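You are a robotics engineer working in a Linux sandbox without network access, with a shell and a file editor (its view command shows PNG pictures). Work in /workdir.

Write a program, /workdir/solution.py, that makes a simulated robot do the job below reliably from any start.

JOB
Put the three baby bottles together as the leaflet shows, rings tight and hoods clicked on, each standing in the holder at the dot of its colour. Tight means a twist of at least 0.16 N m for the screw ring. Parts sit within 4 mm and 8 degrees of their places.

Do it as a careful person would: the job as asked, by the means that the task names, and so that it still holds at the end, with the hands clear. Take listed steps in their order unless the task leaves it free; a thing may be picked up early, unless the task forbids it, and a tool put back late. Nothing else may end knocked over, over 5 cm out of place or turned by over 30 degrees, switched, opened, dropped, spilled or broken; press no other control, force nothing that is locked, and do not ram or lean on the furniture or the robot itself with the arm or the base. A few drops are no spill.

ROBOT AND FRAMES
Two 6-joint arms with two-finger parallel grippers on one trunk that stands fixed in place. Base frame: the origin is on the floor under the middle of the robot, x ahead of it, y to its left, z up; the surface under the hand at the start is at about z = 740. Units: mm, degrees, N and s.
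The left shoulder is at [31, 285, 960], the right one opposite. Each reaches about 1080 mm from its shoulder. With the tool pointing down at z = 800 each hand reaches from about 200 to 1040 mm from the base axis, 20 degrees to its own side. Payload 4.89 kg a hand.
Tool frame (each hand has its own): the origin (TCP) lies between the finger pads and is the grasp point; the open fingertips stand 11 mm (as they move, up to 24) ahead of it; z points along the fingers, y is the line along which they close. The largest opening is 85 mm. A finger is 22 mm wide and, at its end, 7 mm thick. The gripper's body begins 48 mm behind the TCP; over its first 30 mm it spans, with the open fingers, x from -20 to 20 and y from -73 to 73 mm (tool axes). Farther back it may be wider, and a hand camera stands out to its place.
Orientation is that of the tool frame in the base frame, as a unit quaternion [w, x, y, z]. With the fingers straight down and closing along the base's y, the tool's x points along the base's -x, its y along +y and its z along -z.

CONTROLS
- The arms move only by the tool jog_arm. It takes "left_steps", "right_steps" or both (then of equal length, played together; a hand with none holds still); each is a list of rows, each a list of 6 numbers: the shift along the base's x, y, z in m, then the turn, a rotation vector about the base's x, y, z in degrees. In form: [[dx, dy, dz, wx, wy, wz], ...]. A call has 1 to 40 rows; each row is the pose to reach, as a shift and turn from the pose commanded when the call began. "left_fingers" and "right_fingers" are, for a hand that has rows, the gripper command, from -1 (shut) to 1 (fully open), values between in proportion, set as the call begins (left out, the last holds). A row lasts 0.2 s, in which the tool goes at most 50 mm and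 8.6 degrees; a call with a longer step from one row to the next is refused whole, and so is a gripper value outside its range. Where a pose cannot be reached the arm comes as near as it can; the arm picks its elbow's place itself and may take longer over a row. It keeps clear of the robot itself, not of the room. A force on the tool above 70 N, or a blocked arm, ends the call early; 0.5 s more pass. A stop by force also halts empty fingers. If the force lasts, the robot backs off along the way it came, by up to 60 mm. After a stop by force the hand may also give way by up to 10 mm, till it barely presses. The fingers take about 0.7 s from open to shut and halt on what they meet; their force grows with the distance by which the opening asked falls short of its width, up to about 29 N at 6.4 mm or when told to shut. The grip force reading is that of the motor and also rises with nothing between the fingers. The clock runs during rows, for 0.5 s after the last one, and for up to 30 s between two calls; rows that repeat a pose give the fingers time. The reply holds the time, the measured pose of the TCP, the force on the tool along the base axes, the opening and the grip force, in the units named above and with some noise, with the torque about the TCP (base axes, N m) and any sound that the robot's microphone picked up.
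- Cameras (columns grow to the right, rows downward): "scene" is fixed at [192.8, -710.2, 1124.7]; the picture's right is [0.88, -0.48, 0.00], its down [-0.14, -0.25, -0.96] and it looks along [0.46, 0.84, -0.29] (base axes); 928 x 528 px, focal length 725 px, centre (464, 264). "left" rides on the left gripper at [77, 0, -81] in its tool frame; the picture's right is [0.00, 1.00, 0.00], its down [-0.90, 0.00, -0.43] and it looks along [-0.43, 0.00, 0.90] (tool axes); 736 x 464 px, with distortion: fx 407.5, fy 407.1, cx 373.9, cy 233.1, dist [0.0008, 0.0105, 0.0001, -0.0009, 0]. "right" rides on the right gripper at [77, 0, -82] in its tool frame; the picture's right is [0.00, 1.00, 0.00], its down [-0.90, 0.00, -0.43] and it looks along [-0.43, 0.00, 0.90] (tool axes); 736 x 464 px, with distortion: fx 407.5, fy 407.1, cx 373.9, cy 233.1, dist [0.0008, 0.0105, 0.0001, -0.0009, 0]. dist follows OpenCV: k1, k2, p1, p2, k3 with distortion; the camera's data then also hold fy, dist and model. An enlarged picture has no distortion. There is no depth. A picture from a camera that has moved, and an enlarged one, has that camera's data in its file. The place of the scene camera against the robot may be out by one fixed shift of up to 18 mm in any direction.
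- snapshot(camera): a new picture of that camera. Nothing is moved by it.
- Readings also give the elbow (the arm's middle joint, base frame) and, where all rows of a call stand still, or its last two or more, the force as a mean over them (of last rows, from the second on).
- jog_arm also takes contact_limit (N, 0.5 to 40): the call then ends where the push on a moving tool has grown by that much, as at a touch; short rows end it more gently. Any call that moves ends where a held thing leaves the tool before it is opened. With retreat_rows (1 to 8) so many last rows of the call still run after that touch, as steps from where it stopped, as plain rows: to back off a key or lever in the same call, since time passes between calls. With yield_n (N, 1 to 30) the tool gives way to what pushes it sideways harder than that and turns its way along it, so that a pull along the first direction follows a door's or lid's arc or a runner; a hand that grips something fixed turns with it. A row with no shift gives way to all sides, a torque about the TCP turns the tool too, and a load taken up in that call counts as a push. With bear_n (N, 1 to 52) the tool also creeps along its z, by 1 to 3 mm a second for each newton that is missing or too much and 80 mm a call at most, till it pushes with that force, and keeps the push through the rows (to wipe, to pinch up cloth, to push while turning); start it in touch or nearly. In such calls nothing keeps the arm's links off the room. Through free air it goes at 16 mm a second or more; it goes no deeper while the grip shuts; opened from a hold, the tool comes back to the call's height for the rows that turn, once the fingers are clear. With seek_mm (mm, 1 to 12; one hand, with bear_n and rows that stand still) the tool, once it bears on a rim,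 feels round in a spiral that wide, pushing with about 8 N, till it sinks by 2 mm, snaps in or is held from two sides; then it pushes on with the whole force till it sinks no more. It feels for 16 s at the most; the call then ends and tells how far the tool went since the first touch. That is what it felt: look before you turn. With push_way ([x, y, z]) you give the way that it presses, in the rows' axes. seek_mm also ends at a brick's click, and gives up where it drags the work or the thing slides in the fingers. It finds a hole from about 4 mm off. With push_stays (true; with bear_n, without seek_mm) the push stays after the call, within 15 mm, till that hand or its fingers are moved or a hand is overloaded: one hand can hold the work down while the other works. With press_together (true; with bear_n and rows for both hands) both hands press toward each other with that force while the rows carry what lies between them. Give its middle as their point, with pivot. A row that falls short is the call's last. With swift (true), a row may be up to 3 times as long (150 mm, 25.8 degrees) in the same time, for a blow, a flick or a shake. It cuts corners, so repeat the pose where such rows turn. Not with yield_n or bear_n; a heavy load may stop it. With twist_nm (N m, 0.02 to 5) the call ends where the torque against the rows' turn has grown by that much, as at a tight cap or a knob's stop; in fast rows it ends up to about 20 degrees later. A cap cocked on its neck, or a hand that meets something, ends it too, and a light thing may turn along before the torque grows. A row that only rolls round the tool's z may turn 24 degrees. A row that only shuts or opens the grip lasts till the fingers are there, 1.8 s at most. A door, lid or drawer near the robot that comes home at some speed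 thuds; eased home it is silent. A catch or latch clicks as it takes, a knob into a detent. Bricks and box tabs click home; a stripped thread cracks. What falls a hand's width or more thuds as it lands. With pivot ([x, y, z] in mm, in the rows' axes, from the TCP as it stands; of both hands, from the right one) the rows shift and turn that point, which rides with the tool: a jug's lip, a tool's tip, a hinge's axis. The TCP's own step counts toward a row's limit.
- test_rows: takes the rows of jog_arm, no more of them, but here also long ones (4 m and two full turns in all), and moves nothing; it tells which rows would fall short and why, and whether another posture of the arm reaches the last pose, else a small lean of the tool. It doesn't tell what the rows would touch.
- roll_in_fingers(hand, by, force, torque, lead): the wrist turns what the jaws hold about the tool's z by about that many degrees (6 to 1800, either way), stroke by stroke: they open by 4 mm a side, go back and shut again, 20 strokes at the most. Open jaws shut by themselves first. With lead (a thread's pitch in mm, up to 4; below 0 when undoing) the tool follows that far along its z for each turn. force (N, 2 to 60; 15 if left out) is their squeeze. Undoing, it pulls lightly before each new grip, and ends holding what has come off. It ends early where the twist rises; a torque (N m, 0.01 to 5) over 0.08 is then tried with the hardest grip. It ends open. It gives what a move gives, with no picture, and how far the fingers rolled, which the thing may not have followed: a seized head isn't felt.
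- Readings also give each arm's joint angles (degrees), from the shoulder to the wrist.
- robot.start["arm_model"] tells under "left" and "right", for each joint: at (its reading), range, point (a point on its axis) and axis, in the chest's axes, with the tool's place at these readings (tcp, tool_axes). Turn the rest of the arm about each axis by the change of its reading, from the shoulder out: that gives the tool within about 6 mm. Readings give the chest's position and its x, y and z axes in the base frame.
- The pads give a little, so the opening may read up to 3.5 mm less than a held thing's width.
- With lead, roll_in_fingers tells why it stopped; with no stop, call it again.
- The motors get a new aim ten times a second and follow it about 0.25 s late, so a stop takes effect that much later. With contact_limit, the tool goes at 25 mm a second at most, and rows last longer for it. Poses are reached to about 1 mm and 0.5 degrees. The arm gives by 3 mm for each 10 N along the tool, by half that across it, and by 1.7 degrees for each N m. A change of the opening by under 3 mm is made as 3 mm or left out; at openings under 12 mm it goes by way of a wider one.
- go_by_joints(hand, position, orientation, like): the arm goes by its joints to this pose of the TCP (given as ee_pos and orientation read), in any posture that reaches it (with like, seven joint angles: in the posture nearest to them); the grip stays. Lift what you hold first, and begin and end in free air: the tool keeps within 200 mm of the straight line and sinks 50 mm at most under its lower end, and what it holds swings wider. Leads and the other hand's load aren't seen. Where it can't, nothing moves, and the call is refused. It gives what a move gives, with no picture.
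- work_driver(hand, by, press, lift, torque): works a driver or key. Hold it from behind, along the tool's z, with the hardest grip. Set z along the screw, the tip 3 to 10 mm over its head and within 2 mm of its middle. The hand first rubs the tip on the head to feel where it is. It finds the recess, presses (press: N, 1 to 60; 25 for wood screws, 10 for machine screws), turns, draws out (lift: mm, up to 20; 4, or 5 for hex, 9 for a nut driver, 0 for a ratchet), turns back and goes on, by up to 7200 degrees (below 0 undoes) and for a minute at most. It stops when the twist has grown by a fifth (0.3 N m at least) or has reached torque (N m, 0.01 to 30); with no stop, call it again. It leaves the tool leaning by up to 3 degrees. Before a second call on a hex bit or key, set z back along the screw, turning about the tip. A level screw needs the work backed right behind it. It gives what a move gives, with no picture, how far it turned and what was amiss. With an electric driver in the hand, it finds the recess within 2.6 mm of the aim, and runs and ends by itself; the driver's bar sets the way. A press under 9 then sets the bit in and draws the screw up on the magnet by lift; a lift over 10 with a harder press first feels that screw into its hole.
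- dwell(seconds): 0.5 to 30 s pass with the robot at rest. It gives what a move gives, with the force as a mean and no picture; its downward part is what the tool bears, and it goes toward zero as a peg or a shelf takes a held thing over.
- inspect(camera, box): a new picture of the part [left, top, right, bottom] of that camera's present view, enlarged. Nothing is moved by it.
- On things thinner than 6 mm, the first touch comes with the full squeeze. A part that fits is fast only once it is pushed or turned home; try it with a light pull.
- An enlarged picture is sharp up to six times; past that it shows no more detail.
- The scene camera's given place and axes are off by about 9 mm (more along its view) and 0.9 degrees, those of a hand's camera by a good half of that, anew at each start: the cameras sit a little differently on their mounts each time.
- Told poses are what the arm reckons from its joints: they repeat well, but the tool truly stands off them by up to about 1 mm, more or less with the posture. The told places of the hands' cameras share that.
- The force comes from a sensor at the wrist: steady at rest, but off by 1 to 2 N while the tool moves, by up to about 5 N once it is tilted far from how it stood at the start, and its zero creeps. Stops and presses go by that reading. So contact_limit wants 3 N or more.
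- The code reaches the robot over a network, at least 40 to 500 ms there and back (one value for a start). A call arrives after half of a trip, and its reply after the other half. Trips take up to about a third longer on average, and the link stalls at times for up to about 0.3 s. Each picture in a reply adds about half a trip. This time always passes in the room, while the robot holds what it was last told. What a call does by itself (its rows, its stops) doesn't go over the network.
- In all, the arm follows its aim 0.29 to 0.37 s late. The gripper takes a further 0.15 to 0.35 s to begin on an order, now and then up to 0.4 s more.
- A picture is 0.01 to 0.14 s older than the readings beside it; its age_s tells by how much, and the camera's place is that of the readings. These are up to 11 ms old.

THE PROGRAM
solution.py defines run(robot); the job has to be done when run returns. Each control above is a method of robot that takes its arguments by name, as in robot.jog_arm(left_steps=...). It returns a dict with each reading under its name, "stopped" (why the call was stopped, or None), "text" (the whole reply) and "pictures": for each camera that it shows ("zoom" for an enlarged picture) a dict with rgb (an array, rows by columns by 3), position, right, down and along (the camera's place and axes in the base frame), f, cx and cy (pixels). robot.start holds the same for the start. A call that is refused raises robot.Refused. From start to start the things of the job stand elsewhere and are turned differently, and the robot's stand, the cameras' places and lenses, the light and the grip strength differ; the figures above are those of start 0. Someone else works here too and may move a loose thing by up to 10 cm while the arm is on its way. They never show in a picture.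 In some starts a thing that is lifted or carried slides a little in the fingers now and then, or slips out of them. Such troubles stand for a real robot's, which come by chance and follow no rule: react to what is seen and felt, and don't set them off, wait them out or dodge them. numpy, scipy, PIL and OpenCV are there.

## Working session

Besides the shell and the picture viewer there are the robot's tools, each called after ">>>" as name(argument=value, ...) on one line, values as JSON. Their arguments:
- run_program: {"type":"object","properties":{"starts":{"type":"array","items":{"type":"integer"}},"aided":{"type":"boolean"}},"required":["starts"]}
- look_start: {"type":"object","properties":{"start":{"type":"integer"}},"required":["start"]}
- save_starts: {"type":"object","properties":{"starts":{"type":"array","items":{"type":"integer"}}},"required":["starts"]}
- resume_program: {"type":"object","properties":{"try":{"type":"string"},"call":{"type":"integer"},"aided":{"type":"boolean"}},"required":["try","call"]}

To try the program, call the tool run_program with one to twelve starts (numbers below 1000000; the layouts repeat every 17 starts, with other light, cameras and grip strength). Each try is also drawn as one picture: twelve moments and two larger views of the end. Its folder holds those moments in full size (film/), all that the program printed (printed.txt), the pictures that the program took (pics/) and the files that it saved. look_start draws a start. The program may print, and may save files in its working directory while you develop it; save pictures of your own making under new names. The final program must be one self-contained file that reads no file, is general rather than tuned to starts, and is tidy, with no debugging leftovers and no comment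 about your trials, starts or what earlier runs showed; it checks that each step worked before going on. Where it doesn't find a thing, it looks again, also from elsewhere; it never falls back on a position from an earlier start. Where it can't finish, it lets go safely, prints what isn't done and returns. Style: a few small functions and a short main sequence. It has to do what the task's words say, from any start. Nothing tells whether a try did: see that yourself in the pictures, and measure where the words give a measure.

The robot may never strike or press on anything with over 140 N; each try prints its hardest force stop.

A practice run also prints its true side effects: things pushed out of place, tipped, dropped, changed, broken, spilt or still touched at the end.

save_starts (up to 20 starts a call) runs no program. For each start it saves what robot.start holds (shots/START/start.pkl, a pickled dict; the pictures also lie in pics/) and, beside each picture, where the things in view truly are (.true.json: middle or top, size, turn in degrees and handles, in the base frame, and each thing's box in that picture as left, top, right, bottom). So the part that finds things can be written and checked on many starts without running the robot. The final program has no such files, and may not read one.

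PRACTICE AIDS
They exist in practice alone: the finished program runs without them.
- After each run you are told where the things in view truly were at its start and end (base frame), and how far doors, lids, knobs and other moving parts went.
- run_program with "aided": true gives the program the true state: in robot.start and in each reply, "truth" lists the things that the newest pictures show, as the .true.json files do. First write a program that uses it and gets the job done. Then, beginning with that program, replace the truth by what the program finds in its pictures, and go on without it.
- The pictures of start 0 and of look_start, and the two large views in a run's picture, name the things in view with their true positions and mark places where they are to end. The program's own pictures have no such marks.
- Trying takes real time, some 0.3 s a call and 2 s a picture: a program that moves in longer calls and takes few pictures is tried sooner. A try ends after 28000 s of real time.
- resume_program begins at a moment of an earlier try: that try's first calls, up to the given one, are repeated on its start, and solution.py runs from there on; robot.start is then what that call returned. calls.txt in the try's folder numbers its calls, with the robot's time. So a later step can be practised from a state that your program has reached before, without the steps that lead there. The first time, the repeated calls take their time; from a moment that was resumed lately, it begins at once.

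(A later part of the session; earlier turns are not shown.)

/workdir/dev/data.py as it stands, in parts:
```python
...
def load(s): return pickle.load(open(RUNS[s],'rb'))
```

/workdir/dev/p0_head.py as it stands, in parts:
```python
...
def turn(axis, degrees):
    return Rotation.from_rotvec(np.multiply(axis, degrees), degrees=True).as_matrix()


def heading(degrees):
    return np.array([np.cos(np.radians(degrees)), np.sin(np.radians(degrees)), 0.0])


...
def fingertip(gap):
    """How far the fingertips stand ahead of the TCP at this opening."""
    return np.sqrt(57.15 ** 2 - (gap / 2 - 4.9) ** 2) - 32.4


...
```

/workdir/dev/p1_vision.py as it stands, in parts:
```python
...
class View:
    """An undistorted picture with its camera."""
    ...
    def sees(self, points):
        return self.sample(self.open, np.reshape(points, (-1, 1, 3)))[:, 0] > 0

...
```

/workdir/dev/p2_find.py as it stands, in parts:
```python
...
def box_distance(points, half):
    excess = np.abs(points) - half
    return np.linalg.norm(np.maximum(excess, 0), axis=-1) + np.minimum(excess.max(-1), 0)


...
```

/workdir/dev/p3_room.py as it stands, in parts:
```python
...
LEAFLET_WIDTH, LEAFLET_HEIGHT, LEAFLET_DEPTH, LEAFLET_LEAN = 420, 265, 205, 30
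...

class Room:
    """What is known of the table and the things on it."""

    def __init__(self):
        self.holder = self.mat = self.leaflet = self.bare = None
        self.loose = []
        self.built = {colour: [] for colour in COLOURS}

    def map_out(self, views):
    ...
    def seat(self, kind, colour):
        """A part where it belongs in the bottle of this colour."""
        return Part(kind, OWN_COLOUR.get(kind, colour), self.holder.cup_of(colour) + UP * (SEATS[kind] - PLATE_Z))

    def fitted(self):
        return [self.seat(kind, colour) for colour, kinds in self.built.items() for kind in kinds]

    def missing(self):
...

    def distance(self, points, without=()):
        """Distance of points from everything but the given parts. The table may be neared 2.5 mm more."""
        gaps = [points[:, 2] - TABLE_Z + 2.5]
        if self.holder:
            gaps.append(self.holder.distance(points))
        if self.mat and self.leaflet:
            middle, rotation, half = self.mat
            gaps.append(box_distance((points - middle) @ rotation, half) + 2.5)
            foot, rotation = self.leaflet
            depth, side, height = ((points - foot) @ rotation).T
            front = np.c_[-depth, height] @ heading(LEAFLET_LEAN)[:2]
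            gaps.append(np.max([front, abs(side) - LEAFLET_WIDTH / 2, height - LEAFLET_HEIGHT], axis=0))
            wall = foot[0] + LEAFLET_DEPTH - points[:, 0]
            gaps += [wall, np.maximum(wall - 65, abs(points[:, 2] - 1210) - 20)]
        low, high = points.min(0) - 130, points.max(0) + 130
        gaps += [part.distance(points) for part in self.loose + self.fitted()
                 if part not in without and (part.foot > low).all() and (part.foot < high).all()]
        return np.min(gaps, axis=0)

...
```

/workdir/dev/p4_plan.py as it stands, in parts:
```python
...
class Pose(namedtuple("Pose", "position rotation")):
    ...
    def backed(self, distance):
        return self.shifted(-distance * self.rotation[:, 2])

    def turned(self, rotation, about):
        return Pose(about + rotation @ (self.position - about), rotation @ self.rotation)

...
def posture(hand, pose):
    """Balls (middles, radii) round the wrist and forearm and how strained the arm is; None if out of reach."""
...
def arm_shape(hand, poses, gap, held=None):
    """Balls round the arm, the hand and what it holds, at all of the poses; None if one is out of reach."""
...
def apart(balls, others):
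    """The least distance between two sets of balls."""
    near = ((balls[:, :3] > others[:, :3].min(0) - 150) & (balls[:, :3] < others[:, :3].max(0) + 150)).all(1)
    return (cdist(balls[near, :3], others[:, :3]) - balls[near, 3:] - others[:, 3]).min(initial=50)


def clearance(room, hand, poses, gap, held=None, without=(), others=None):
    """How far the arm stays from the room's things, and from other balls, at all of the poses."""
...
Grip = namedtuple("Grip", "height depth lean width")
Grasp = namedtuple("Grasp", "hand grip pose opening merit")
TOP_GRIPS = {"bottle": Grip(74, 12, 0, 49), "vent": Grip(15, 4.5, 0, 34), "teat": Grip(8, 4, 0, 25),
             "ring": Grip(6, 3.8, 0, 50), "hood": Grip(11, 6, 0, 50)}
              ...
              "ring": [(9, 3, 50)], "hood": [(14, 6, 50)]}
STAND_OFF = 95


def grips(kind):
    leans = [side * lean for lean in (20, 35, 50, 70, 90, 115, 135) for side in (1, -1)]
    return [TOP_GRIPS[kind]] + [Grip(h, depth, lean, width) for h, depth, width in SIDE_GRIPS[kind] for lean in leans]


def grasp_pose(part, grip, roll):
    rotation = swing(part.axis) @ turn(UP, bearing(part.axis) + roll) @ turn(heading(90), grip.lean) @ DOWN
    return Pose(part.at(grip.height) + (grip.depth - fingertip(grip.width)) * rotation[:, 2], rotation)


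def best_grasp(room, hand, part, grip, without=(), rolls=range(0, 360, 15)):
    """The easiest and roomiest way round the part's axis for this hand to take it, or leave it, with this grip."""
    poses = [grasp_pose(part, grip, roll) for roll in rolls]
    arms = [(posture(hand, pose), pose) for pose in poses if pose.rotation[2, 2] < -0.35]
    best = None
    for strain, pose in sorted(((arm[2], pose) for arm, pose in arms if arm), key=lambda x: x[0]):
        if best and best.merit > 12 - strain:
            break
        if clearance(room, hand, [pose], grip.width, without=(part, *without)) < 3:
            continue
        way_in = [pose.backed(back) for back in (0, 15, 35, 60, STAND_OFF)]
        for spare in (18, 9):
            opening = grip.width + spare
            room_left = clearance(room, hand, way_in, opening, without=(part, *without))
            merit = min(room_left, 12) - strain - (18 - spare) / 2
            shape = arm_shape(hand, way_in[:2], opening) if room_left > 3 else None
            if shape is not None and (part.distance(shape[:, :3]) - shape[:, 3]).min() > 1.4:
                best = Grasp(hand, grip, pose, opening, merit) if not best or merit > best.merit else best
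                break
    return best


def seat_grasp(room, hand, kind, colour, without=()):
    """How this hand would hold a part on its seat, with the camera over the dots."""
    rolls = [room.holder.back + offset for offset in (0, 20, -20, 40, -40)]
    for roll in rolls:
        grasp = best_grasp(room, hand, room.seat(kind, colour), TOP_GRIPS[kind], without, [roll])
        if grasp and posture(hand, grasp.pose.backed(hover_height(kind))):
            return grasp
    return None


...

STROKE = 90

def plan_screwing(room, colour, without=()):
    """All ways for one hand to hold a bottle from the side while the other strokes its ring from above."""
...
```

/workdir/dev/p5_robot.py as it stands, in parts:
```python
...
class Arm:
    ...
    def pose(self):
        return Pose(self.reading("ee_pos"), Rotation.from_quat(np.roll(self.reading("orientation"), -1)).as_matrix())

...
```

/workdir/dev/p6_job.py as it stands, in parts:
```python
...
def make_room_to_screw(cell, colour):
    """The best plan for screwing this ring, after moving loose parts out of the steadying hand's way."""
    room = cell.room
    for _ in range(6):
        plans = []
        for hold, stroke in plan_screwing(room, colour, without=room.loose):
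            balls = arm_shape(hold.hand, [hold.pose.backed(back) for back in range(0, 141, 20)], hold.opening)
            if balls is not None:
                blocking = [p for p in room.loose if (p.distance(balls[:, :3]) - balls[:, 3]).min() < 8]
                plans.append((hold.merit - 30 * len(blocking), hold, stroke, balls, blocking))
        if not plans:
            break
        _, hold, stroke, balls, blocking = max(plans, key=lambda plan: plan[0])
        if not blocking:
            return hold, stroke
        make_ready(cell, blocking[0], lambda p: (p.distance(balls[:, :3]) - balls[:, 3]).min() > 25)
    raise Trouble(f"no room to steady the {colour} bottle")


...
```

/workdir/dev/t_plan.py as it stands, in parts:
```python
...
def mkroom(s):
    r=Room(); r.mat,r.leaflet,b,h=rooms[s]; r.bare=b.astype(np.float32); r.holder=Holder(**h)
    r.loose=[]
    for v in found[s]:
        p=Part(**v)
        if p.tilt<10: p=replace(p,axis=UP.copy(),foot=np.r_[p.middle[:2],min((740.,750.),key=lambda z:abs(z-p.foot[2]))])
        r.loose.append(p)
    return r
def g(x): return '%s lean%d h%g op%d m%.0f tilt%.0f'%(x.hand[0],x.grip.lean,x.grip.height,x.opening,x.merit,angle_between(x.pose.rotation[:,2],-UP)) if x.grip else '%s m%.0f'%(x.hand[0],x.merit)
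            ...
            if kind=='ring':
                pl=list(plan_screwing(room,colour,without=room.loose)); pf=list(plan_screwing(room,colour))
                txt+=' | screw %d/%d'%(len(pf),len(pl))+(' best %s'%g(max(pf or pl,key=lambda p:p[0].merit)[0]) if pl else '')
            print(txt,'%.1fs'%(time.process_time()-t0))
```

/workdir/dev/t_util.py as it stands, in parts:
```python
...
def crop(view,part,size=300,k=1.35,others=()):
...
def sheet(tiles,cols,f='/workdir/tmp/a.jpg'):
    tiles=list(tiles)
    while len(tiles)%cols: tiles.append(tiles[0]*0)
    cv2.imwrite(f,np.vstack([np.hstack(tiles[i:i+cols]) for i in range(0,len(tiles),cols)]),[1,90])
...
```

```bash
cd /workdir; cat > tmp/t.py <<'E'
import sys; sys.argv=sys.argv[:1]
exec(open('/workdir/dev/t_plan.py').read())
room=mkroom(0); room.loose=[]
for c in COLOURS: room.built[c]=['bottle','vent','teat','ring']
for colour in ['yellow','teal']:
  bottle, ring = room.seat("bottle", colour), room.seat("ring", colour)
  for steady,turner in (HANDS,HANDS[::-1]):
        roll = room.holder.back
        hold = grasp_pose(bottle, Grip(62, fingertip(52) - 10, -65, 52), roll)
        shape = arm_shape(steady, [hold], 52)
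        for flip in (0,180):
          for a in (-45,0,45):
            p=grasp_pose(ring, TOP_GRIPS["ring"], roll + flip + a)
            b=arm_shape(turner,[p],62)
            if b is None: print(colour,steady,flip,a,None); continue
            D=cdist(b[:,:3],shape[:,:3])-b[:,3:]-shape[:,3]; i,j=np.unravel_index(D.argmin(),D.shape)
            print(colour,steady,flip,a,'%.1f'%D.min(),i-len(b),j-len(shape),b[i],shape[j])
E
python3 tmp/t.py; cat runs/008_start8/printed.txt | cut -c1-220 | head -40; ls runs/008_start8 runs/008_start8/film
```

```text
yellow left 0 -45 4.7 -166 -108 [601.76  70.39 860.86   0.  ] [600.78  69.98 856.27   0.  ]
yellow left 0 0 18.9 -166 -112 [625.47  51.56 860.86   0.  ] [609.11  47.51 852.28   0.  ]
yellow left 0 45 4.7 -270 -212 [601.65 108.58 860.86   0.  ] [600.66 108.98 856.27   0.  ]
yellow left 180 -45 4.7 -269 -108 [601.76  70.39 860.86   0.  ] [600.78  69.98 856.27   0.  ]
yellow left 180 0 18.9 -269 -112 [625.47  51.56 860.86   0.  ] [609.11  47.51 852.28   0.  ]
yellow left 180 45 None
yellow right 0 -45 4.7 -166 -108 [601.76  70.39 860.86   0.  ] [600.78  69.98 856.27   0.  ]
yellow right 0 0 18.9 -166 -112 [625.47  51.56 860.86   0.  ] [609.11  47.51 852.28   0.  ]
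yellow right 0 45 4.7 -270 -212 [601.65 108.58 860.86   0.  ] [600.66 108.98 856.27   0.  ]
yellow right 180 -45 4.7 -269 -108 [601.76  70.39 860.86   0.  ] [600.78  69.98 856.27   0.  ]
yellow right 180 0 18.9 -269 -112 [625.47  51.56 860.86   0.  ] [609.11  47.51 852.28   0.  ]
yellow right 180 45 4.7 -165 -212 [601.65 108.58 860.86   0.  ] [600.66 108.98 856.27   0.  ]
teal left 0 -45 4.7 -166 -108 [601.5  156.39 860.86   0.  ] [600.52 155.98 856.27   0.  ]
teal left 0 0 18.9 -166 -112 [625.21 137.56 860.86   0.  ] [608.85 133.51 852.28   0.  ]
teal left 0 45 4.7 -270 -212 [601.39 194.58 860.86   0.  ] [600.4  194.98 856.27   0.  ]
teal left 180 -45 4.7 -269 -108 [601.5  156.39 860.86   0.  ] [600.52 155.98 856.27   0.  ]
teal left 180 0 18.9 -165 -216 [624.98 213.56 860.86   0.  ] [608.6  217.51 852.28   0.  ]
teal left 180 45 None
teal right 0 -45 4.7 -166 -108 [601.5  156.39 860.86   0.  ] [600.52 155.98 856.27   0.  ]
teal right 0 0 18.9 -166 -112 [625.21 137.56 860.86   0.  ] [608.85 133.51 852.28   0.  ]
teal right 0 45 4.7 -270 -212 [601.39 194.58 860.86   0.  ] [600.4  194.98 856.27   0.  ]
teal right 180 -45 4.7 -269 -108 [601.5  156.39 860.86   0.  ] [600.52 155.98 856.27   0.  ]
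teal right 180 0 None
teal right 180 45 4.7 -165 -212 [601.39 194.58 860.86   0.  ] [600.4  194.98 856.27   0.  ]
[600.1 200.  979.1]
0 [600.  200.4 979.3] [0.0, -0.001, 1.0, -0.001]
0.3 [600.  200.4 979.3] [0.0, -0.001, 1.0, -0.001]
0.3 [600.  200.4 979.3] [0.0, -0.001, 1.0, -0.001]
0.3 [600.6 199.4 979.4] [0.0, -0.001, 1.0, 0.0]
0.3 [601.4 200.3 979.2] [0.0, -0.001, 1.0, -0.001]
-0.3 [601.4 200.2 979.2] [0.0, -0.001, 1.0, -0.001]
-0.3 [601.1 199.9 979.1] [0.0, -0.001, 1.0, -0.001]
-0.3 [599.9 200.1 979.2] [0.0, -0.001, 1.0, -0.001]
-0.3 [599.9 200.1 979.2] [0.0, -0.001, 1.0, -0.001]
0 [599.9 200.1 979.2] [0.0, -0.001, 1.0, -0.001]
2 [601.4 200.1 979.3] [0.0, -0.001, 1.0, -0.001]
-2 [599.9 200.1 979.2] [0.0, -0.001, 1.0, -0.001]
20 [620.1 199.9 979.9] [-0.001, -0.001, 1.0, 0.0]
-20 [599.9 200.  979.5] [0.001, -0.001, 1.0, -0.001]
20 [619.6 200.2 979.4] [-0.001, -0.001, 1.0, 0.0]
-20 [600.  200.  979.1] [0.001, -0.001, 1.0, -0.001]
   err [-0.5 -0.5  0.1] [ 0.   -0.11 -0.11]
   err [0.4 0.6 0. ] [ 0.   -0.11 -0.11]
   err [0.4 0.7 0. ] [-0.34  0.34 -0.11]
24 grip 103.9 [609.0, -87.3, 778.7] F [0.38, 0.1, 0.04] M [-0.04, 0.07, 0.01] gap 23.9 1.4 []
25 lift 105.4 [608.9, -87.1, 949.7] F [0.8, -0.6, -0.9] M [0.07, 0.12, -0.01] gap 23.9 1.8 []
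   err [ 0.   0.1 -0.3] [-0.23  0.    0.  ]
30 down 110.6 [692.1, 236.7, 896.2] F [0.5, -0.1, 1.6] M [0.03, 0.1, 0.01] gap 24.5 2.5 ['stopped in row 1 (left hand): the force on the tool changed by as much as was asked; the commanded pose now li']
31 press 112.9 [692.4, 236.8, 895.4] F [-0.06, 0.38, 6.29] M [0.16, 0.08, 0.01] gap 25.6 4.5 []
32 open 114.7 [692.3, 236.8, 895.7] F [0.69, 0.0, 0.99] M [0.03, 0.11, 0.01] gap 49.7 0.1 []
    [('baby bottle', [692.0, 237.0, 811.0], 0, -118.0), ('bottle teat', [692.0, 237.0, 886.0], 0, -146.0), ('vent insert', [692.0, 237.0, 862.0], 0, -100.0)]
40 at 121.5 [721.5, 332.5, 773.0] F [0.8, 0.4, 0.7] M [-0.06, 0.13, 0.02] gap 72.7 0.1 []
41 grip 123.7 [721.6, 332.6, 773.0] F [0.81, 0.53, 0.31] M [-0.07, 0.14, 0.01] gap 49.7 26.7 []
42 lift 125.4 [722.0, 333.4, 979.6] F [0.1, 0.4, -1.2] M [-0.04, 0.02, -0.01] gap 49.7 26.8 []
   err [ 0.4  0.1 -0.1] [0. 0. 0.]
   err [ 0.3  0.  -0.1] [0. 0. 0.]
47 down 132.3 [692.5, 237.3, 883.3] F [0.9, -0.6, 0.4] M [0.1, 0.11, 0.01] gap 49.7 26.5 ['stopped in row 2 (left hand): the force on the tool changed by as much as was asked; the commanded pose now li']
    [('baby bottle', [692.0, 237.0, 811.0], 0, -118.0), ('bottle teat', [692.0, 237.0, 887.0], 0, -146.0), ('vent insert', [692.0, 237.0, 862.0], 0, -100.0), ('screw ring', [692.0, 237.0, 870.0], 0, -115.0)]
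52 pre 137.1 [565.5, 143.5, 917.5] F [-1.1, -2.6, 1.1] M [0.12, 0.12, 0.3] gap 68.0 0.1 []
[51.5, 48.0, 0.0, 92.4, 191.5, 137.5, 30.4]
56 in 142.1 [682.9, 237.4, 821.9] F [-1.2, -2.3, 0.3] M [0.07, 0.03, 0.24] gap 68.0 0.1 []
[48.9, 72.1, 0.0, 57.1, 182.8, 135.3, 27.9]
58 hold 144.5 [682.9, 237.0, 822.1] F [-1.28, -2.4, 0.42] M [0.06, 0.06, 0.21] gap 51.7 26.7 []
58 top 144.5 [692.5, 237.4, 883.3] F [0.96, 0.49, 0.18] M [0.05, 0.14, 0.01] gap 49.7 26.9 []
runs/008_start8:
calls.txt
film
film.png
pics
printed.txt
solution.py

runs/008_start8/film:
00_45s.png
01_58s.png
02_70s.png
03_75s.png
04_86s.png
05_98s.png
06_111s.png
07_116s.png
08_132s.png
09_132s.png
10_139s.png
11_145s.png
```

```bash
cd /workdir; python3 - <<'E'
import re
def sub(f,a,b):
    s=open(f).read(); assert s.count(a)==1,(f,a,s.count(a)); open(f,'w').write(s.replace(a,b))
sub('dev/p3_room.py','''    def fitted(self):
        return [self.seat(kind, colour) for colour, kinds in self.built.items() for kind in kinds]
''','''    def fitted(self, without=()):
        return [self.seat(kind, colour) for colour in COLOURS if colour not in without for kind in self.built[colour]]
''')
sub('dev/p3_room.py','''for part in self.loose + self.fitted()
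''','''for part in self.loose + self.fitted(without)
''')
sub('dev/p3_room.py','''"""Distance of points from everything but the given parts. The table may be neared 2.5 mm more."""''','''"""Distance of points from all but the given parts and colours' bottles. The table may be neared more."""''')
sub('dev/p4_plan.py','''TOP_GRIPS[kind], without, [roll])''','''TOP_GRIPS[kind], (colour, *without), [roll])''')
s=open('dev/p4_plan.py').read()
i=s.index('STROKE = 90')
s=s[:i]+'''def plan_screwing(room, colour):
    """All ways, loose parts aside, for one hand to hold a bottle from the side and the other to stroke its ring."""
    bottle, ring = room.seat("bottle", colour), room.seat("ring", colour)
    for (steady, turner), side, offset in itertools.product((HANDS, HANDS[::-1]), (0, 180), (0, 8, -8, 20, -20)):
        roll = room.holder.back + side + offset
        hold = grasp_pose(bottle, STEADY_GRIP, roll)
        room_left = clearance(room, steady, way_to(hold), STEADY_OPENING, without=room.loose)
        for flip in (0, 180) if room_left > 3 else ():
            start = grasp_pose(ring, TOP_GRIPS["ring"], roll + flip + STROKE / 2)
            sweep = [start.turned(turn(UP, -a), ring.foot) for a in np.linspace(0, STROKE, 7)]
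            balls = arm_shape(turner, sweep + [start.backed(STAND_OFF)], STROKE_OPENING)
            if balls is not None and apart(balls, arm_shape(steady, [hold], STEADY_GRIP.width)) > 4:
                merit = min(room_left, 8) - posture(steady, hold)[2] - posture(turner, sweep[3])[2]
                yield (Grasp(steady, STEADY_GRIP, hold, STEADY_OPENING, merit),
                       Grasp(turner, TOP_GRIPS["ring"], start, STROKE_OPENING, merit))
'''
open('dev/p4_plan.py','w').write(s)
sub('dev/p4_plan.py','''STAND_OFF = 95
''','''STEADY_GRIP, STEADY_OPENING = Grip(58, 11, -65, 52), 68
STROKE, STROKE_OPENING = 90, 62
STAND_OFF = 95
''')
sub('dev/p4_plan.py','''def best_grasp(''','''def way_to(pose):
    return [pose.backed(back) for back in (0, 15, 35, 60, STAND_OFF)]


def best_grasp(''')
sub('dev/p4_plan.py','''        way_in = [pose.backed(back) for back in (0, 15, 35, 60, STAND_OFF)]
        for spare''','''        way_in = way_to(pose)
        for spare''')
sub('dev/t_plan.py','''pl=list(plan_screwing(room,colour,without=room.loose)); pf=list(plan_screwing(room,colour))''','''pl=list(plan_screwing(room,colour)); pf=[p for p in pl if clearance(room,p[0].hand,way_to(p[0].pose),68)>3]''')
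sub('dev/t_plan.py','''g(max(pf or pl,key=lambda p:p[0].merit)[0])''','''g(max(pf or pl,key=lambda p:p[0].merit)[0]._replace(grip=None))''')
sub('dev/p6_job.py','plan_screwing(room, colour, without=room.loose)','plan_screwing(room, colour)')
E
python3 -c "
import numpy as np
print(np.sqrt(57.15 ** 2 - (52 / 2 - 4.9) ** 2) - 32.4)"
(timeout 550 python3 dev/t_plan.py 0 20 5 6 13 > tmp/o1.txt 2>&1 &  timeout 550 python3 dev/t_plan.py 19 24 26 28 29 > tmp/o2.txt 2>&1; wait); cat tmp/o1.txt tmp/o2.txt | grep -E "==|move|NO|screw|Error|line" | cut -c1-260
```

```text
20.71226317904369
== start 0 holder [591.35  89.45 756.  ] 0 ('pink', 'yellow', 'teal')
yellow bottle [846. 424. 767.] t90  | move l lean-90 h38 op70 m12 tilt0 -> [ 557. -357.  766.] t90 m1 | move r lean-35 h72 op67 m3 tilt55 -> [752.  63. 750.] t0 m6 | fit l lean0 h74 op67 m12 tilt0 -> m6 1.7s
vent          [473. 365. 744.] t16  | move l lean-20 h15 op52 m10 tilt6 -> [752.  63. 750.] t0 m6 | fit r lean0 h15 op52 m12 tilt0 -> m11 0.6s
vent          [755. 448. 746.] t24  | move l lean0 h15 op52 m6 tilt24 -> [752.  63. 750.] t0 m11 | fit r lean0 h15 op52 m12 tilt0 -> m11 0.4s
teat          [ 711. -266.  747.] t26  | move r lean0 h8 op43 m2 tilt26 -> [752.  63. 750.] t0 m8 | fit r lean0 h8 op43 m8 tilt0 -> m11 0.8s
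teal ring     [672. 304. 750.] t 0  | fit l lean0 h6 op68 m9 tilt0 -> m12 | screw 8/8 best r m-4 0.2s
yellow ring   [ 596. -196.  750.] t 0  | fit l lean0 h6 op68 m9 tilt0 -> m11 | screw 6/6 best r m-4 0.2s
pink ring     [652. 394. 750.] t 0  | fit l lean0 h6 op68 m9 tilt0 -> m11 | screw 8/8 best l m-4 0.1s
== start 20 holder [736.66  74.94 756.  ] -257 ('pink', 'yellow', 'teal')
yellow bottle [899. 461. 767.] t91  | move l lean-115 h38 op70 m-1 tilt28 -> [ 711. -285.  766.] t90 m1 | move r lean-50 h72 op67 m4 tilt40 -> [806.  -3. 750.] t0 m3 | fit r lean0 h74 op67 m10 tilt0 -> m2 1.3s
pink bottle   [ 835. -172.  750.] t 0  | move r lean0 h74 op67 m12 tilt0 -> [806.  -3. 750.] t0 m10 | fit l lean0 h74 op67 m10 tilt0 -> m3 1.0s
vent          [781. 440. 751.] t18  | move l lean0 h15 op52 m8 tilt18 -> [624. 215. 750.] t0 m12 | fit l lean0 h15 op52 m12 tilt0 -> m7 0.4s
teal ring     [677. 295. 750.] t 0  | fit l lean0 h6 op68 m9 tilt0 -> m7 | screw 14/15 best l m-8 0.2s
yellow ring   [ 680. -202.  750.] t 0  | fit r lean0 h6 op68 m9 tilt0 -> m6 | screw 9/11 best r m-14 0.2s
pink ring     [673. 452. 750.] t 0  | fit l lean0 h6 op68 m9 tilt0 -> m7 | screw 4/4 best r m-15 0.1s
== start 5 holder [641.42 138.82 756.  ] 0 ('pink', 'yellow', 'teal')
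yellow bottle [891. 375. 767.] t91  | NO PLAN 0.3s
vent          [562. 240. 752.] t15  | move l lean0 h15 op52 m8 tilt15 -> [805. 133. 750.] t0 m11 | fit l lean0 h15 op52 m11 tilt0 -> m12 0.5s
vent          [565. 329. 750.] t20  | move l lean0 h15 op52 m6 tilt20 -> [805. 133. 750.] t0 m11 | fit l lean0 h15 op52 m11 tilt0 -> m11 0.5s
vent          [527. 458. 742.] t14  | move l lean0 h15 op52 m5 tilt14 -> [805. 133. 750.] t0 m11 | fit l lean0 h15 op52 m11 tilt0 -> m11 0.5s
teat          [ 567. -211.  750.] t32  | move r lean-20 h9.5 op43 m6 tilt12 -> [805. 133. 750.] t0 m3 | fit l lean0 h8 op43 m8 tilt0 -> m11 1.0s
teal ring     [687. 349. 750.] t 0  | fit l lean0 h6 op68 m9 tilt0 -> m12 | screw 4/4 best r m-4 0.1s
yellow ring   [ 659. -214.  750.] t25  | move r lean-20 h9 op68 m8 tilt7 -> [805. 113. 750.] t0 m4 | fit l lean0 h6 op68 m8 tilt0 -> m11 | screw 6/6 best r m-4 0.7s
pink ring     [677. 481. 750.] t 0  | fit l lean0 h6 op68 m9 tilt0 -> m11 | screw 8/8 best r m-4 0.1s
== start 6 holder [590.16  90.21 756.  ] -0 ('pink', 'yellow', 'teal')
vent          [713. 387. 753.] t11  | move l lean0 h15 op52 m10 tilt11 -> [752.  24. 750.] t0 m12 | fit l lean0 h15 op52 m12 tilt0 -> m12 0.4s
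vent          [542. 114. 750.] t24  | move l lean0 h15 op52 m5 tilt24 -> [752.  24. 750.] t0 m12 | fit l lean0 h15 op52 m12 tilt0 -> m11 0.5s
vent          [618. 450. 753.] t78  | move l lean-20 h15 op52 m-2 tilt58 -> [752.  24. 750.] t0 m7 | fit l lean0 h15 op52 m12 tilt0 -> m11 0.3s
teat          [488. -81. 750.] t32  | move l lean0 h8 op43 m5 tilt32 -> [752.  24. 750.] t0 m8 | fit l lean0 h8 op43 m8 tilt0 -> m11 1.0s
teat          [ 812. -217.  746.] t21  | move r lean-20 h9.5 op43 m11 tilt1 -> [752.  24. 750.] t0 m3 | fit l lean0 h8 op43 m8 tilt0 -> m11 0.7s
teal ring     [644. 290. 750.] t 0  | fit l lean0 h6 op68 m8 tilt0 -> m12 | screw 8/8 best r m-4 0.1s
yellow ring   [ 626. -198.  750.] t 0  | fit l lean0 h6 op68 m9 tilt0 -> m11 | screw 6/6 best r m-4 0.1s
pink ring     [627. 362. 750.] t 0  | fit l lean0 h6 op68 m9 tilt0 -> m11 | screw 8/8 best l m-4 0.1s
== start 13 holder [691.85 131.88 756.  ] -0 ('pink', 'yellow', 'teal')
yellow bottle [911. 518. 761.] t87  | move l lean-90 h103 op51 m7 tilt15 -> [ 693. -354.  766.] t90 m-3 | move r lean-50 h38 op70 m4 tilt40 -> [854.  65. 750.] t0 m2 | fit l lean0 h74 op67 m8 tilt0 -> m7 1.5s
teat          [ 594. -131.  750.] t19  | move l lean0 h8 op43 m6 tilt19 -> [854. 125. 750.] t0 m8 | fit l lean0 h8 op43 m8 tilt0 -> m11 1.0s
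teal ring     [747. 332. 750.] t 0  | fit l lean0 h6 op68 m9 tilt0 -> m12 | screw 4/4 best r m-4 0.1s
yellow ring   [ 724. -167.  750.] t 0  | fit l lean0 h6 op68 m4 tilt0 -> m12 | screw 3/3 best r m-4 0.1s
pink ring     [769. 470. 750.] t 0  | fit l lean0 h6 op68 m9 tilt0 -> m11 | screw 8/8 best l m-4 0.1s
== start 19 holder [591.89 141.29 756.  ] 0 ('pink', 'yellow', 'teal')
vent          [519. 279. 751.] t11  | move l lean0 h15 op52 m10 tilt11 -> [752. 115. 750.] t0 m11 | fit l lean0 h15 op52 m11 tilt0 -> m11 0.6s
vent          [474. 437. 744.] t15  | move l lean0 h15 op52 m7 tilt15 -> [752. 115. 750.] t0 m11 | fit l lean0 h15 op52 m11 tilt0 -> m11 0.5s
teat          [ 554. -218.  754.] t13  | move l lean0 h8 op43 m8 tilt13 -> [752. 115. 750.] t0 m7 | fit l lean0 h8 op43 m7 tilt0 -> m11 1.0s
teal ring     [682. 327. 750.] t 0  | fit l lean0 h6 op68 m9 tilt0 -> m12 | screw 9/9 best r m-4 0.1s
yellow ring   [ 621. -165.  750.] t 0  | fit l lean0 h6 op68 m9 tilt0 -> m11 | screw 6/6 best r m-4 0.2s
pink ring     [616. 428. 750.] t 0  | fit l lean0 h6 op68 m9 tilt0 -> m11 | screw 8/8 best r m-4 0.1s
== start 24 holder [639.54 140.62 756.  ] -1 ('pink', 'yellow', 'teal')
pink bottle   [ 901. -135.  767.] t91  | move r lean-115 h103 op51 m3 tilt28 -> [ 556. -305.  766.] t90 m8 | move r lean-50 h103 op51 m5 tilt40 -> [801.  70. 750.] t0 m3 | fit l lean0 h74 op67 m12 tilt0 -> m6 1.6s
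vent          [590. 398. 749.] t14  | move l lean0 h15 op52 m8 tilt14 -> [801.  70. 750.] t0 m11 | fit l lean0 h15 op52 m11 tilt0 -> m11 0.5s
teat          [586.  -2. 751.] t18  | move r lean20 h9.5 op43 m10 tilt2 -> [801.  70. 750.] t0 m-0 | fit l lean0 h8 op43 m8 tilt0 -> m12 1.0s
teat          [537. -85. 750.] t19  | move l lean0 h8 op43 m5 tilt19 -> [801.  70. 750.] t0 m8 | fit l lean0 h8 op43 m8 tilt0 -> m11 1.0s
teal ring     [698. 339. 750.] t 0  | fit l lean0 h6 op68 m9 tilt0 -> m12 | screw 4/4 best r m-4 0.1s
yellow ring   [ 710. -194.  750.] t 0  | fit r lean0 h6 op68 m9 tilt0 -> m10 | screw 6/6 best r m-4 0.1s
pink ring     [696. 472. 750.] t 0  | fit l lean0 h6 op68 m9 tilt0 -> m11 | screw 8/8 best r m-4 0.1s
== start 26 holder [588.9  148.23 756.  ] -1 ('pink', 'yellow', 'teal')
vent          [475. 444. 742.] t14  | move l lean0 h15 op52 m6 tilt14 -> [753. 140. 750.] t0 m11 | fit l lean0 h15 op52 m11 tilt0 -> m12 0.5s
vent          [478. 297. 760.] t89  | move r lean-35 h15 op52 m-2 tilt54 -> [753. 140. 750.] t0 m2 | fit l lean0 h15 op52 m11 tilt0 -> m11 0.3s
teat          [ 605. -116.  748.] t17  | move l lean20 h9.5 op43 m7 tilt3 -> [753. 140. 750.] t0 m4 | fit l lean0 h8 op43 m8 tilt0 -> m12 0.9s
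teat          [ 727. -209.  747.] t26  | move r lean-20 h9.5 op43 m6 tilt8 -> [753. 140. 750.] t0 m3 | fit l lean0 h8 op43 m8 tilt0 -> m11 0.9s
teal ring     [639. 366. 750.] t 0  | fit l lean0 h6 op68 m9 tilt0 -> m12 | screw 4/4 best r m-4 0.1s
yellow ring   [ 613. -198.  750.] t16  | move l lean0 h6 op68 m6 tilt16 -> [753. 140. 750.] t0 m8 | fit l lean0 h6 op68 m8 tilt0 -> m12 | screw 6/6 best r m-4 0.8s
pink ring     [648. 484. 750.] t 0  | fit l lean0 h6 op68 m9 tilt0 -> m11 | screw 8/8 best r m-4 0.1s
== start 28 holder [711.04 105.36 756.  ] -84 ('pink', 'yellow', 'teal')
teat          [545.  60. 750.] t28  | move l lean20 h9.5 op43 m8 tilt8 -> [702. 194. 750.] t0 m4 | fit l lean0 h8 op43 m8 tilt0 -> m9 1.1s
teat          [ 856. -185.  747.] t26  | move r lean-20 h9.5 op43 m8 tilt9 -> [702. 194. 750.] t0 m4 | fit l lean0 h8 op43 m8 tilt0 -> m9 0.6s
teal ring     [695. 300. 750.] t 0  | fit l lean0 h6 op68 m9 tilt0 -> m9 | screw 6/6 best r m-13 0.1s
yellow ring   [ 659. -214.  749.] t23  | move r lean-20 h9 op68 m8 tilt6 -> [662. 194. 750.] t0 m5 | fit l lean0 h6 op68 m9 tilt0 -> m9 | screw 9/11 best l m-13 0.8s
pink ring     [717. 443. 750.] t 0  | fit l lean0 h6 op68 m9 tilt0 -> m9 | screw 11/14 best l m-9 0.2s
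== start 29 holder [639.28 136.66 756.  ] 1 ('pink', 'yellow', 'teal')
teal bottle   [828. -30. 750.] t 0  | move r lean-20 h72 op67 m9 tilt20 -> [801.  95. 750.] t0 m9 | fit l lean0 h74 op67 m12 tilt0 -> m12 1.0s
pink bottle   [ 832. -238.  769.] t91  | move r lean-35 h103 op51 m1 tilt56 -> [801.  95. 750.] t0 m6 | fit l lean0 h74 op67 m12 tilt0 -> m6 0.5s
vent          [533. 486. 747.] t35  | move l lean0 h15 op52 m3 tilt35 -> [800. 115. 750.] t0 m11 | fit l lean0 h15 op52 m11 tilt0 -> m11 0.5s
teat          [ 562. -148.  750.] t17  | move l lean20 h9.5 op43 m8 tilt3 -> [800. 115. 750.] t0 m2 | fit l lean0 h8 op43 m7 tilt0 -> m11 0.8s
teat          [567. -23. 751.] t35  | move l lean20 h9.5 op43 m4 tilt15 -> [800. 115. 750.] t0 m2 | fit l lean0 h8 op43 m7 tilt0 -> m11 0.7s
teal ring     [687. 338. 750.] t 0  | fit l lean0 h6 op68 m9 tilt0 -> m12 | screw 4/4 best r m-4 0.1s
yellow ring   [ 689. -212.  750.] t27  | move r lean-20 h9 op68 m7 tilt7 -> [801.  95. 750.] t0 m4 | fit l lean0 h6 op68 m9 tilt0 -> m11 | screw 6/6 best r m-4 0.7s
pink ring     [680. 472. 750.] t 0  | fit l lean0 h6 op68 m9 tilt0 -> m11 | screw 8/8 best r m-4 0.1s
```

```bash
cd /workdir; cat > tmp/t.py <<'E'
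import sys; sys.argv=sys.argv[:1]
exec(open('/workdir/dev/t_plan.py').read())
room=mkroom(5)
part=[p for p in room.loose if p.kind=='bottle' and p.tilt>45][0]
print(part.foot,part.axis,room.leaflet[0])
for hand in ['left']:
  for grip in grips('bottle'):
    out=[]
    for roll in range(0,360,15):
        pose=grasp_pose(part,grip,roll)
        if pose.rotation[2,2]<-0.35 and posture(hand,pose):
            out.append((round(clearance(room,hand,[pose],grip.width,without=(part,)),1),round(clearance(room,hand,way_to(pose),grip.width+9,without=(part,)),1),roll))
    if out: print(grip,max(out))
d=data.load(5); cal=pickle.load(open('/workdir/tmp/cal.pkl','rb'))
V=[View(l['pic'],l['pose'],*cal[5,l['hand']]) for l in d['log'] if l['tag']=='survey']
sheet([crop(v,part,400,3) for v in V if v.sees(part.middle)[0]][:3],3)
E
python3 tmp/t.py
```

```text
[890.92 375.03 766.98] [ 1.    0.01 -0.01] [886. 141. 740.]
Grip(height=72, depth=12, lean=90, width=49) (np.float64(-8.5), -inf, 150)
Grip(height=72, depth=12, lean=-90, width=49) (np.float64(-8.5), -inf, 330)
Grip(height=72, depth=12, lean=115, width=49) (np.float64(-67.2), -inf, 225)
Grip(height=72, depth=12, lean=-115, width=49) (np.float64(-6.8), np.float64(-9.9), 300)
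Grip(height=72, depth=12, lean=135, width=49) (np.float64(-8.9), np.float64(-11.1), 135)
Grip(height=72, depth=12, lean=-135, width=49) (np.float64(-8.9), np.float64(-11.1), 315)
Grip(height=38, depth=12, lean=90, width=52) (np.float64(-5.7), -inf, 120)
Grip(height=38, depth=12, lean=-90, width=52) (np.float64(-5.7), -inf, 300)
Grip(height=38, depth=12, lean=115, width=52) (np.float64(-38.0), -inf, 225)
Grip(height=38, depth=12, lean=-115, width=52) (np.float64(-7.7), np.float64(-10.7), 300)
Grip(height=38, depth=12, lean=135, width=52) (np.float64(-10.3), np.float64(-12.5), 135)
Grip(height=38, depth=12, lean=-135, width=52) (np.float64(-11.6), np.float64(-15.6), 345)
Grip(height=103, depth=7, lean=115, width=33) (np.float64(-80.3), -inf, 225)
Grip(height=103, depth=7, lean=-115, width=33) (np.float64(2.0), np.float64(-1.4), 300)
Grip(height=103, depth=7, lean=135, width=33) (np.float64(-0.4), np.float64(-3.0), 135)
Grip(height=103, depth=7, lean=-135, width=33) (np.float64(-0.4), np.float64(-3.0), 315)
```

View /workdir/tmp/a.jpg

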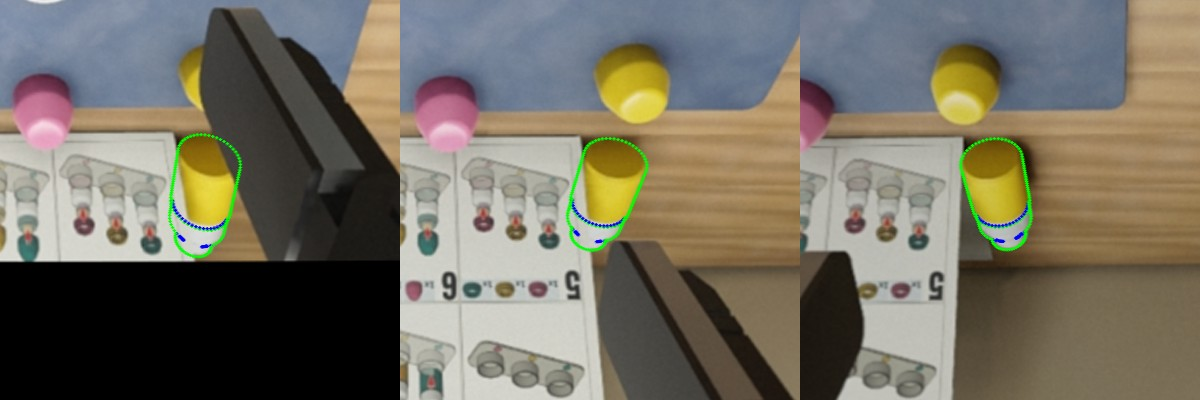

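```bash
cd /workdir; python3 - <<'E'
import cv2,numpy as np
T=[]
for s,box in ((0,(620,120,800,390)),(0,(310,85,470,235)),(5,(600,100,830,390)),(7,(640,100,900,400))):
    im=cv2.imread(f'shots/{s}/pics/000_scene.png')[box[1]:box[3],box[0]:box[2]]
    T.append(cv2.resize(im,None,fx=540/im.shape[0],fy=540/im.shape[0],interpolation=cv2.INTER_CUBIC)[:540])
cv2.imwrite('tmp/a.jpg',np.hstack(T))
E
```

```text
(no output)
```

View /workdir/tmp/a.jpg

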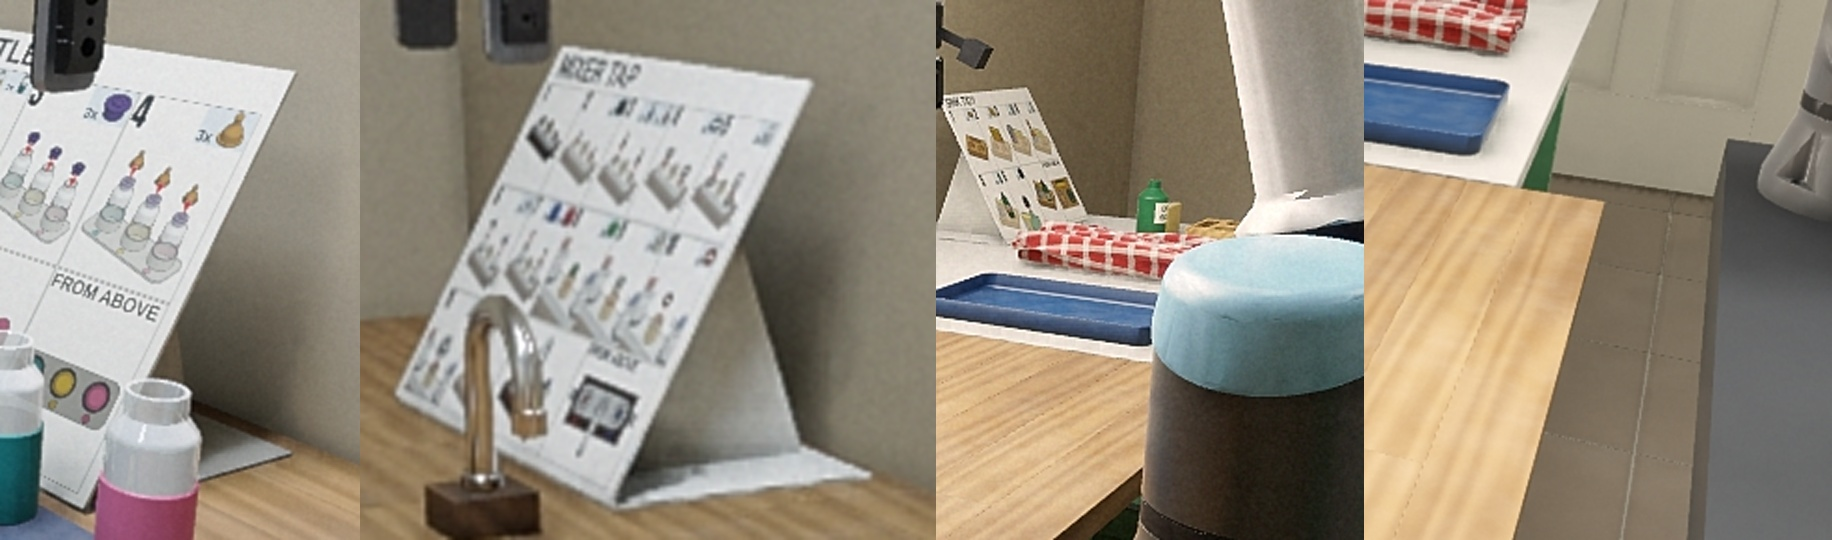

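```bash
cd /workdir; cat > dev/ed.py <<'E'
def sub(f,a,b):
    f='/workdir/dev/'+f if '/' not in f else f
    s=open(f).read(); assert s.count(a)==1,(f,a,s.count(a)); open(f,'w').write(s.replace(a,b))
def func(f,name,new):
    """replace top-level def/class `name` (or method 'Class.name') by new text"""
    import re
    f='/workdir/dev/'+f; s=open(f).read()
    if '.' in name:
        c,n=name.split('.'); i0=s.index('class '+c); m=re.compile(r'^    def %s\(.*?(?=^    (def|@)|^\S|\Z)'%n,re.S|re.M).search(s,i0)
    else: m=re.search(r'^(def|class) %s\b.*?(?=^[^\s)]|\Z)'%name,s,re.S|re.M)
    old=m.group(0); tail=old[len(old.rstrip('\n')):]
    open(f,'w').write(s[:m.start()]+(new.strip('\n')+tail if new.strip() else '')+s[m.end():])
E
python3 - <<'E'
import sys; sys.path.insert(0,'dev')
from ed import *
func('p3_room.py','Room.distance','''
    def distance(self, points, without=()):
        """Distance of points from all but the given parts and colours' bottles. The table may be neared more."""
        gaps = [points[:, 2] - TABLE_Z + 2.5]
        if self.holder:
            gaps.append(self.holder.distance(points))
        if self.mat and self.leaflet:
            middle, rotation, half = self.mat
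            gaps += [box_distance((points - middle) @ rotation, half) + 2.5, leaflet_distance(points, *self.leaflet)]
        low, high = points.min(0) - 130, points.max(0) + 130
        gaps += [part.distance(points) for part in self.loose + self.fitted(without)
                 if part not in without and (part.foot > low).all() and (part.foot < high).all()]
        return np.min(gaps, axis=0)
''')
sub('p3_room.py','''class Room:''','''def leaflet_distance(points, foot, rotation):
    """Distance from the leaflet's leaning sheet, its struts and base, and from the wall and its sill behind."""
    depth, side, height = ((points - foot) @ rotation).T
    front, beside = np.c_[-depth, height] @ heading(LEAFLET_LEAN)[:2], abs(side) - LEAFLET_WIDTH / 2
    sheet = np.max([front, -front - 25, beside, height - LEAFLET_HEIGHT], axis=0)
    struts = np.max([front, beside + 40, height - LEAFLET_HEIGHT], axis=0)
    wall = foot[0] + LEAFLET_DEPTH - points[:, 0]
    sill = np.maximum(wall - 65, abs(points[:, 2] - 1210) - 20)
    return np.min([sheet, struts, np.max([front, beside, height], axis=0), wall, sill], axis=0)


class Room:''')
E
python3 tmp/t.py | tail -8; python3 dev/t_plan.py 5 | head -4
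```

```text
Grip(height=38, depth=12, lean=115, width=52) (np.float64(-36.1), -inf, 225)
Grip(height=38, depth=12, lean=-115, width=52) (np.float64(-7.7), np.float64(-10.7), 300)
Grip(height=38, depth=12, lean=135, width=52) (np.float64(-6.9), np.float64(-9.2), 135)
Grip(height=38, depth=12, lean=-135, width=52) (np.float64(-10.4), np.float64(-11.7), 345)
Grip(height=103, depth=7, lean=115, width=33) (np.float64(-62.9), -inf, 225)
Grip(height=103, depth=7, lean=-115, width=33) (np.float64(3.9), np.float64(1.4), 315)
Grip(height=103, depth=7, lean=135, width=33) (np.float64(2.2), np.float64(-0.4), 135)
Grip(height=103, depth=7, lean=-135, width=33) (np.float64(2.2), np.float64(-0.4), 315)
== start 5 holder [641.42 138.82 756.  ] 0 ('pink', 'yellow', 'teal')
teal bottle   [782. -38. 750.] t 0  | fit l lean0 h74 op67 m10 tilt0 -> m12 0.0s
yellow bottle [891. 375. 767.] t91  | NO PLAN 0.2s
pink bottle   [ 770. -182.  750.] t 0  | fit r lean0 h74 op67 m12 tilt0 -> m6 0.0s
```

```bash
cd /workdir; cat > tmp/t.py <<'E'
import sys; sys.argv=sys.argv[:1]
exec(open('/workdir/dev/t_plan.py').read())
room=mkroom(5)
part=[p for p in room.loose if p.kind=='bottle' and p.tilt>45][0]
hand='left'
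for h,dp,w in ((103,7,33),(103,5,33),(72,12,49),(72,6,49)):
  for lean in (-90,-100,-108,-115,-125):
    grip=Grip(h,dp,lean,w); out=[]
    for roll in range(280,360,5):
        pose=grasp_pose(part,grip,roll)
        if pose.rotation[2,2]<-0.35 and posture(hand,pose):
            b=arm_shape(hand,way_to(pose),grip.width+9)
            if b is None: continue
            d=room.distance(b[:,:3],(part,))-b[:,3]; i=d.argmin()
            out.append((round(float(d[i]),1),roll,b[i].round().tolist()))
    print(grip,sorted(out)[::-1][:3])
E
python3 tmp/t.py
```

```text
Grip(height=103, depth=7, lean=-90, width=33) []
Grip(height=103, depth=7, lean=-100, width=33) [(4.5, 325, [968.0, 356.0, 829.0, 0.0]), (4.4, 320, [984.0, 393.0, 742.0, 0.0]), (3.1, 315, [984.0, 391.0, 741.0, 0.0])]
Grip(height=103, depth=7, lean=-108, width=33) [(3.4, 320, [985.0, 392.0, 741.0, 0.0]), (2.1, 325, [963.0, 353.0, 826.0, 0.0]), (2.1, 315, [985.0, 390.0, 740.0, 0.0])]
Grip(height=103, depth=7, lean=-115, width=33) [(2.6, 320, [986.0, 391.0, 740.0, 0.0]), (1.4, 315, [986.0, 389.0, 739.0, 0.0]), (0.4, 310, [986.0, 387.0, 738.0, 0.0])]
Grip(height=103, depth=7, lean=-125, width=33) [(0.6, 315, [988.0, 388.0, 738.0, 0.0]), (0.2, 320, [954.0, 351.0, 819.0, 0.0]), (-0.3, 310, [988.0, 386.0, 737.0, 0.0])]
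Grip(height=103, depth=5, lean=-90, width=33) []
Grip(height=103, depth=5, lean=-100, width=33) [(5.9, 320, [983.0, 394.0, 743.0, 0.0]), (5.6, 325, [968.0, 357.0, 831.0, 0.0]), (4.5, 315, [983.0, 392.0, 742.0, 0.0])]
Grip(height=103, depth=5, lean=-108, width=33) [(4.9, 320, [984.0, 393.0, 742.0, 0.0]), (3.5, 315, [984.0, 391.0, 741.0, 0.0]), (3.2, 325, [962.0, 354.0, 827.0, 0.0])]
Grip(height=103, depth=5, lean=-115, width=33) [(4.0, 320, [985.0, 392.0, 742.0, 0.0]), (2.7, 315, [985.0, 390.0, 740.0, 0.0]), (1.6, 310, [985.0, 388.0, 739.0, 0.0])]
Grip(height=103, depth=5, lean=-125, width=33) [(1.8, 315, [987.0, 389.0, 739.0, 0.0]), (1.3, 320, [952.0, 352.0, 821.0, 0.0]), (0.7, 310, [987.0, 387.0, 738.0, 0.0])]
Grip(height=72, depth=12, lean=-90, width=49) []
Grip(height=72, depth=12, lean=-100, width=49) [(-2.6, 325, [957.0, 348.0, 833.0, 0.0]), (-3.6, 320, [953.0, 396.0, 734.0, 0.0]), (-5.2, 315, [953.0, 393.0, 732.0, 0.0])]
Grip(height=72, depth=12, lean=-108, width=49) [(-3.5, 325, [952.0, 348.0, 832.0, 0.0]), (-4.5, 320, [955.0, 395.0, 733.0, 0.0]), (-6.0, 315, [955.0, 392.0, 731.0, 0.0])]
Grip(height=72, depth=12, lean=-115, width=49) [(-4.5, 325, [947.0, 346.0, 831.0, 0.0]), (-5.1, 320, [957.0, 395.0, 732.0, 0.0]), (-6.6, 315, [957.0, 391.0, 731.0, 0.0])]
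Grip(height=72, depth=12, lean=-125, width=49) [(-4.4, 325, [932.0, 344.0, 811.0, 0.0]), (-5.7, 320, [959.0, 394.0, 732.0, 0.0]), (-6.3, 330, [945.0, 345.0, 816.0, 0.0])]
Grip(height=72, depth=6, lean=-90, width=49) []
Grip(height=72, depth=6, lean=-100, width=49) [(1.0, 320, [952.0, 399.0, 738.0, 0.0]), (0.7, 325, [956.0, 352.0, 838.0, 0.0]), (-1.0, 315, [952.0, 397.0, 737.0, 0.0])]
Grip(height=72, depth=6, lean=-108, width=49) [(-0.1, 320, [953.0, 399.0, 737.0, 0.0]), (-0.2, 325, [950.0, 351.0, 837.0, 0.0]), (-2.0, 315, [953.0, 396.0, 736.0, 0.0])]
Grip(height=72, depth=6, lean=-115, width=49) [(-0.9, 320, [954.0, 398.0, 737.0, 0.0]), (-1.5, 325, [945.0, 350.0, 835.0, 0.0]), (-2.7, 315, [954.0, 395.0, 735.0, 0.0])]
Grip(height=72, depth=6, lean=-125, width=49) [(-1.1, 325, [941.0, 350.0, 800.0, 0.0]), (-1.9, 320, [956.0, 397.0, 736.0, 0.0]), (-3.7, 315, [956.0, 394.0, 734.0, 0.0])]
```

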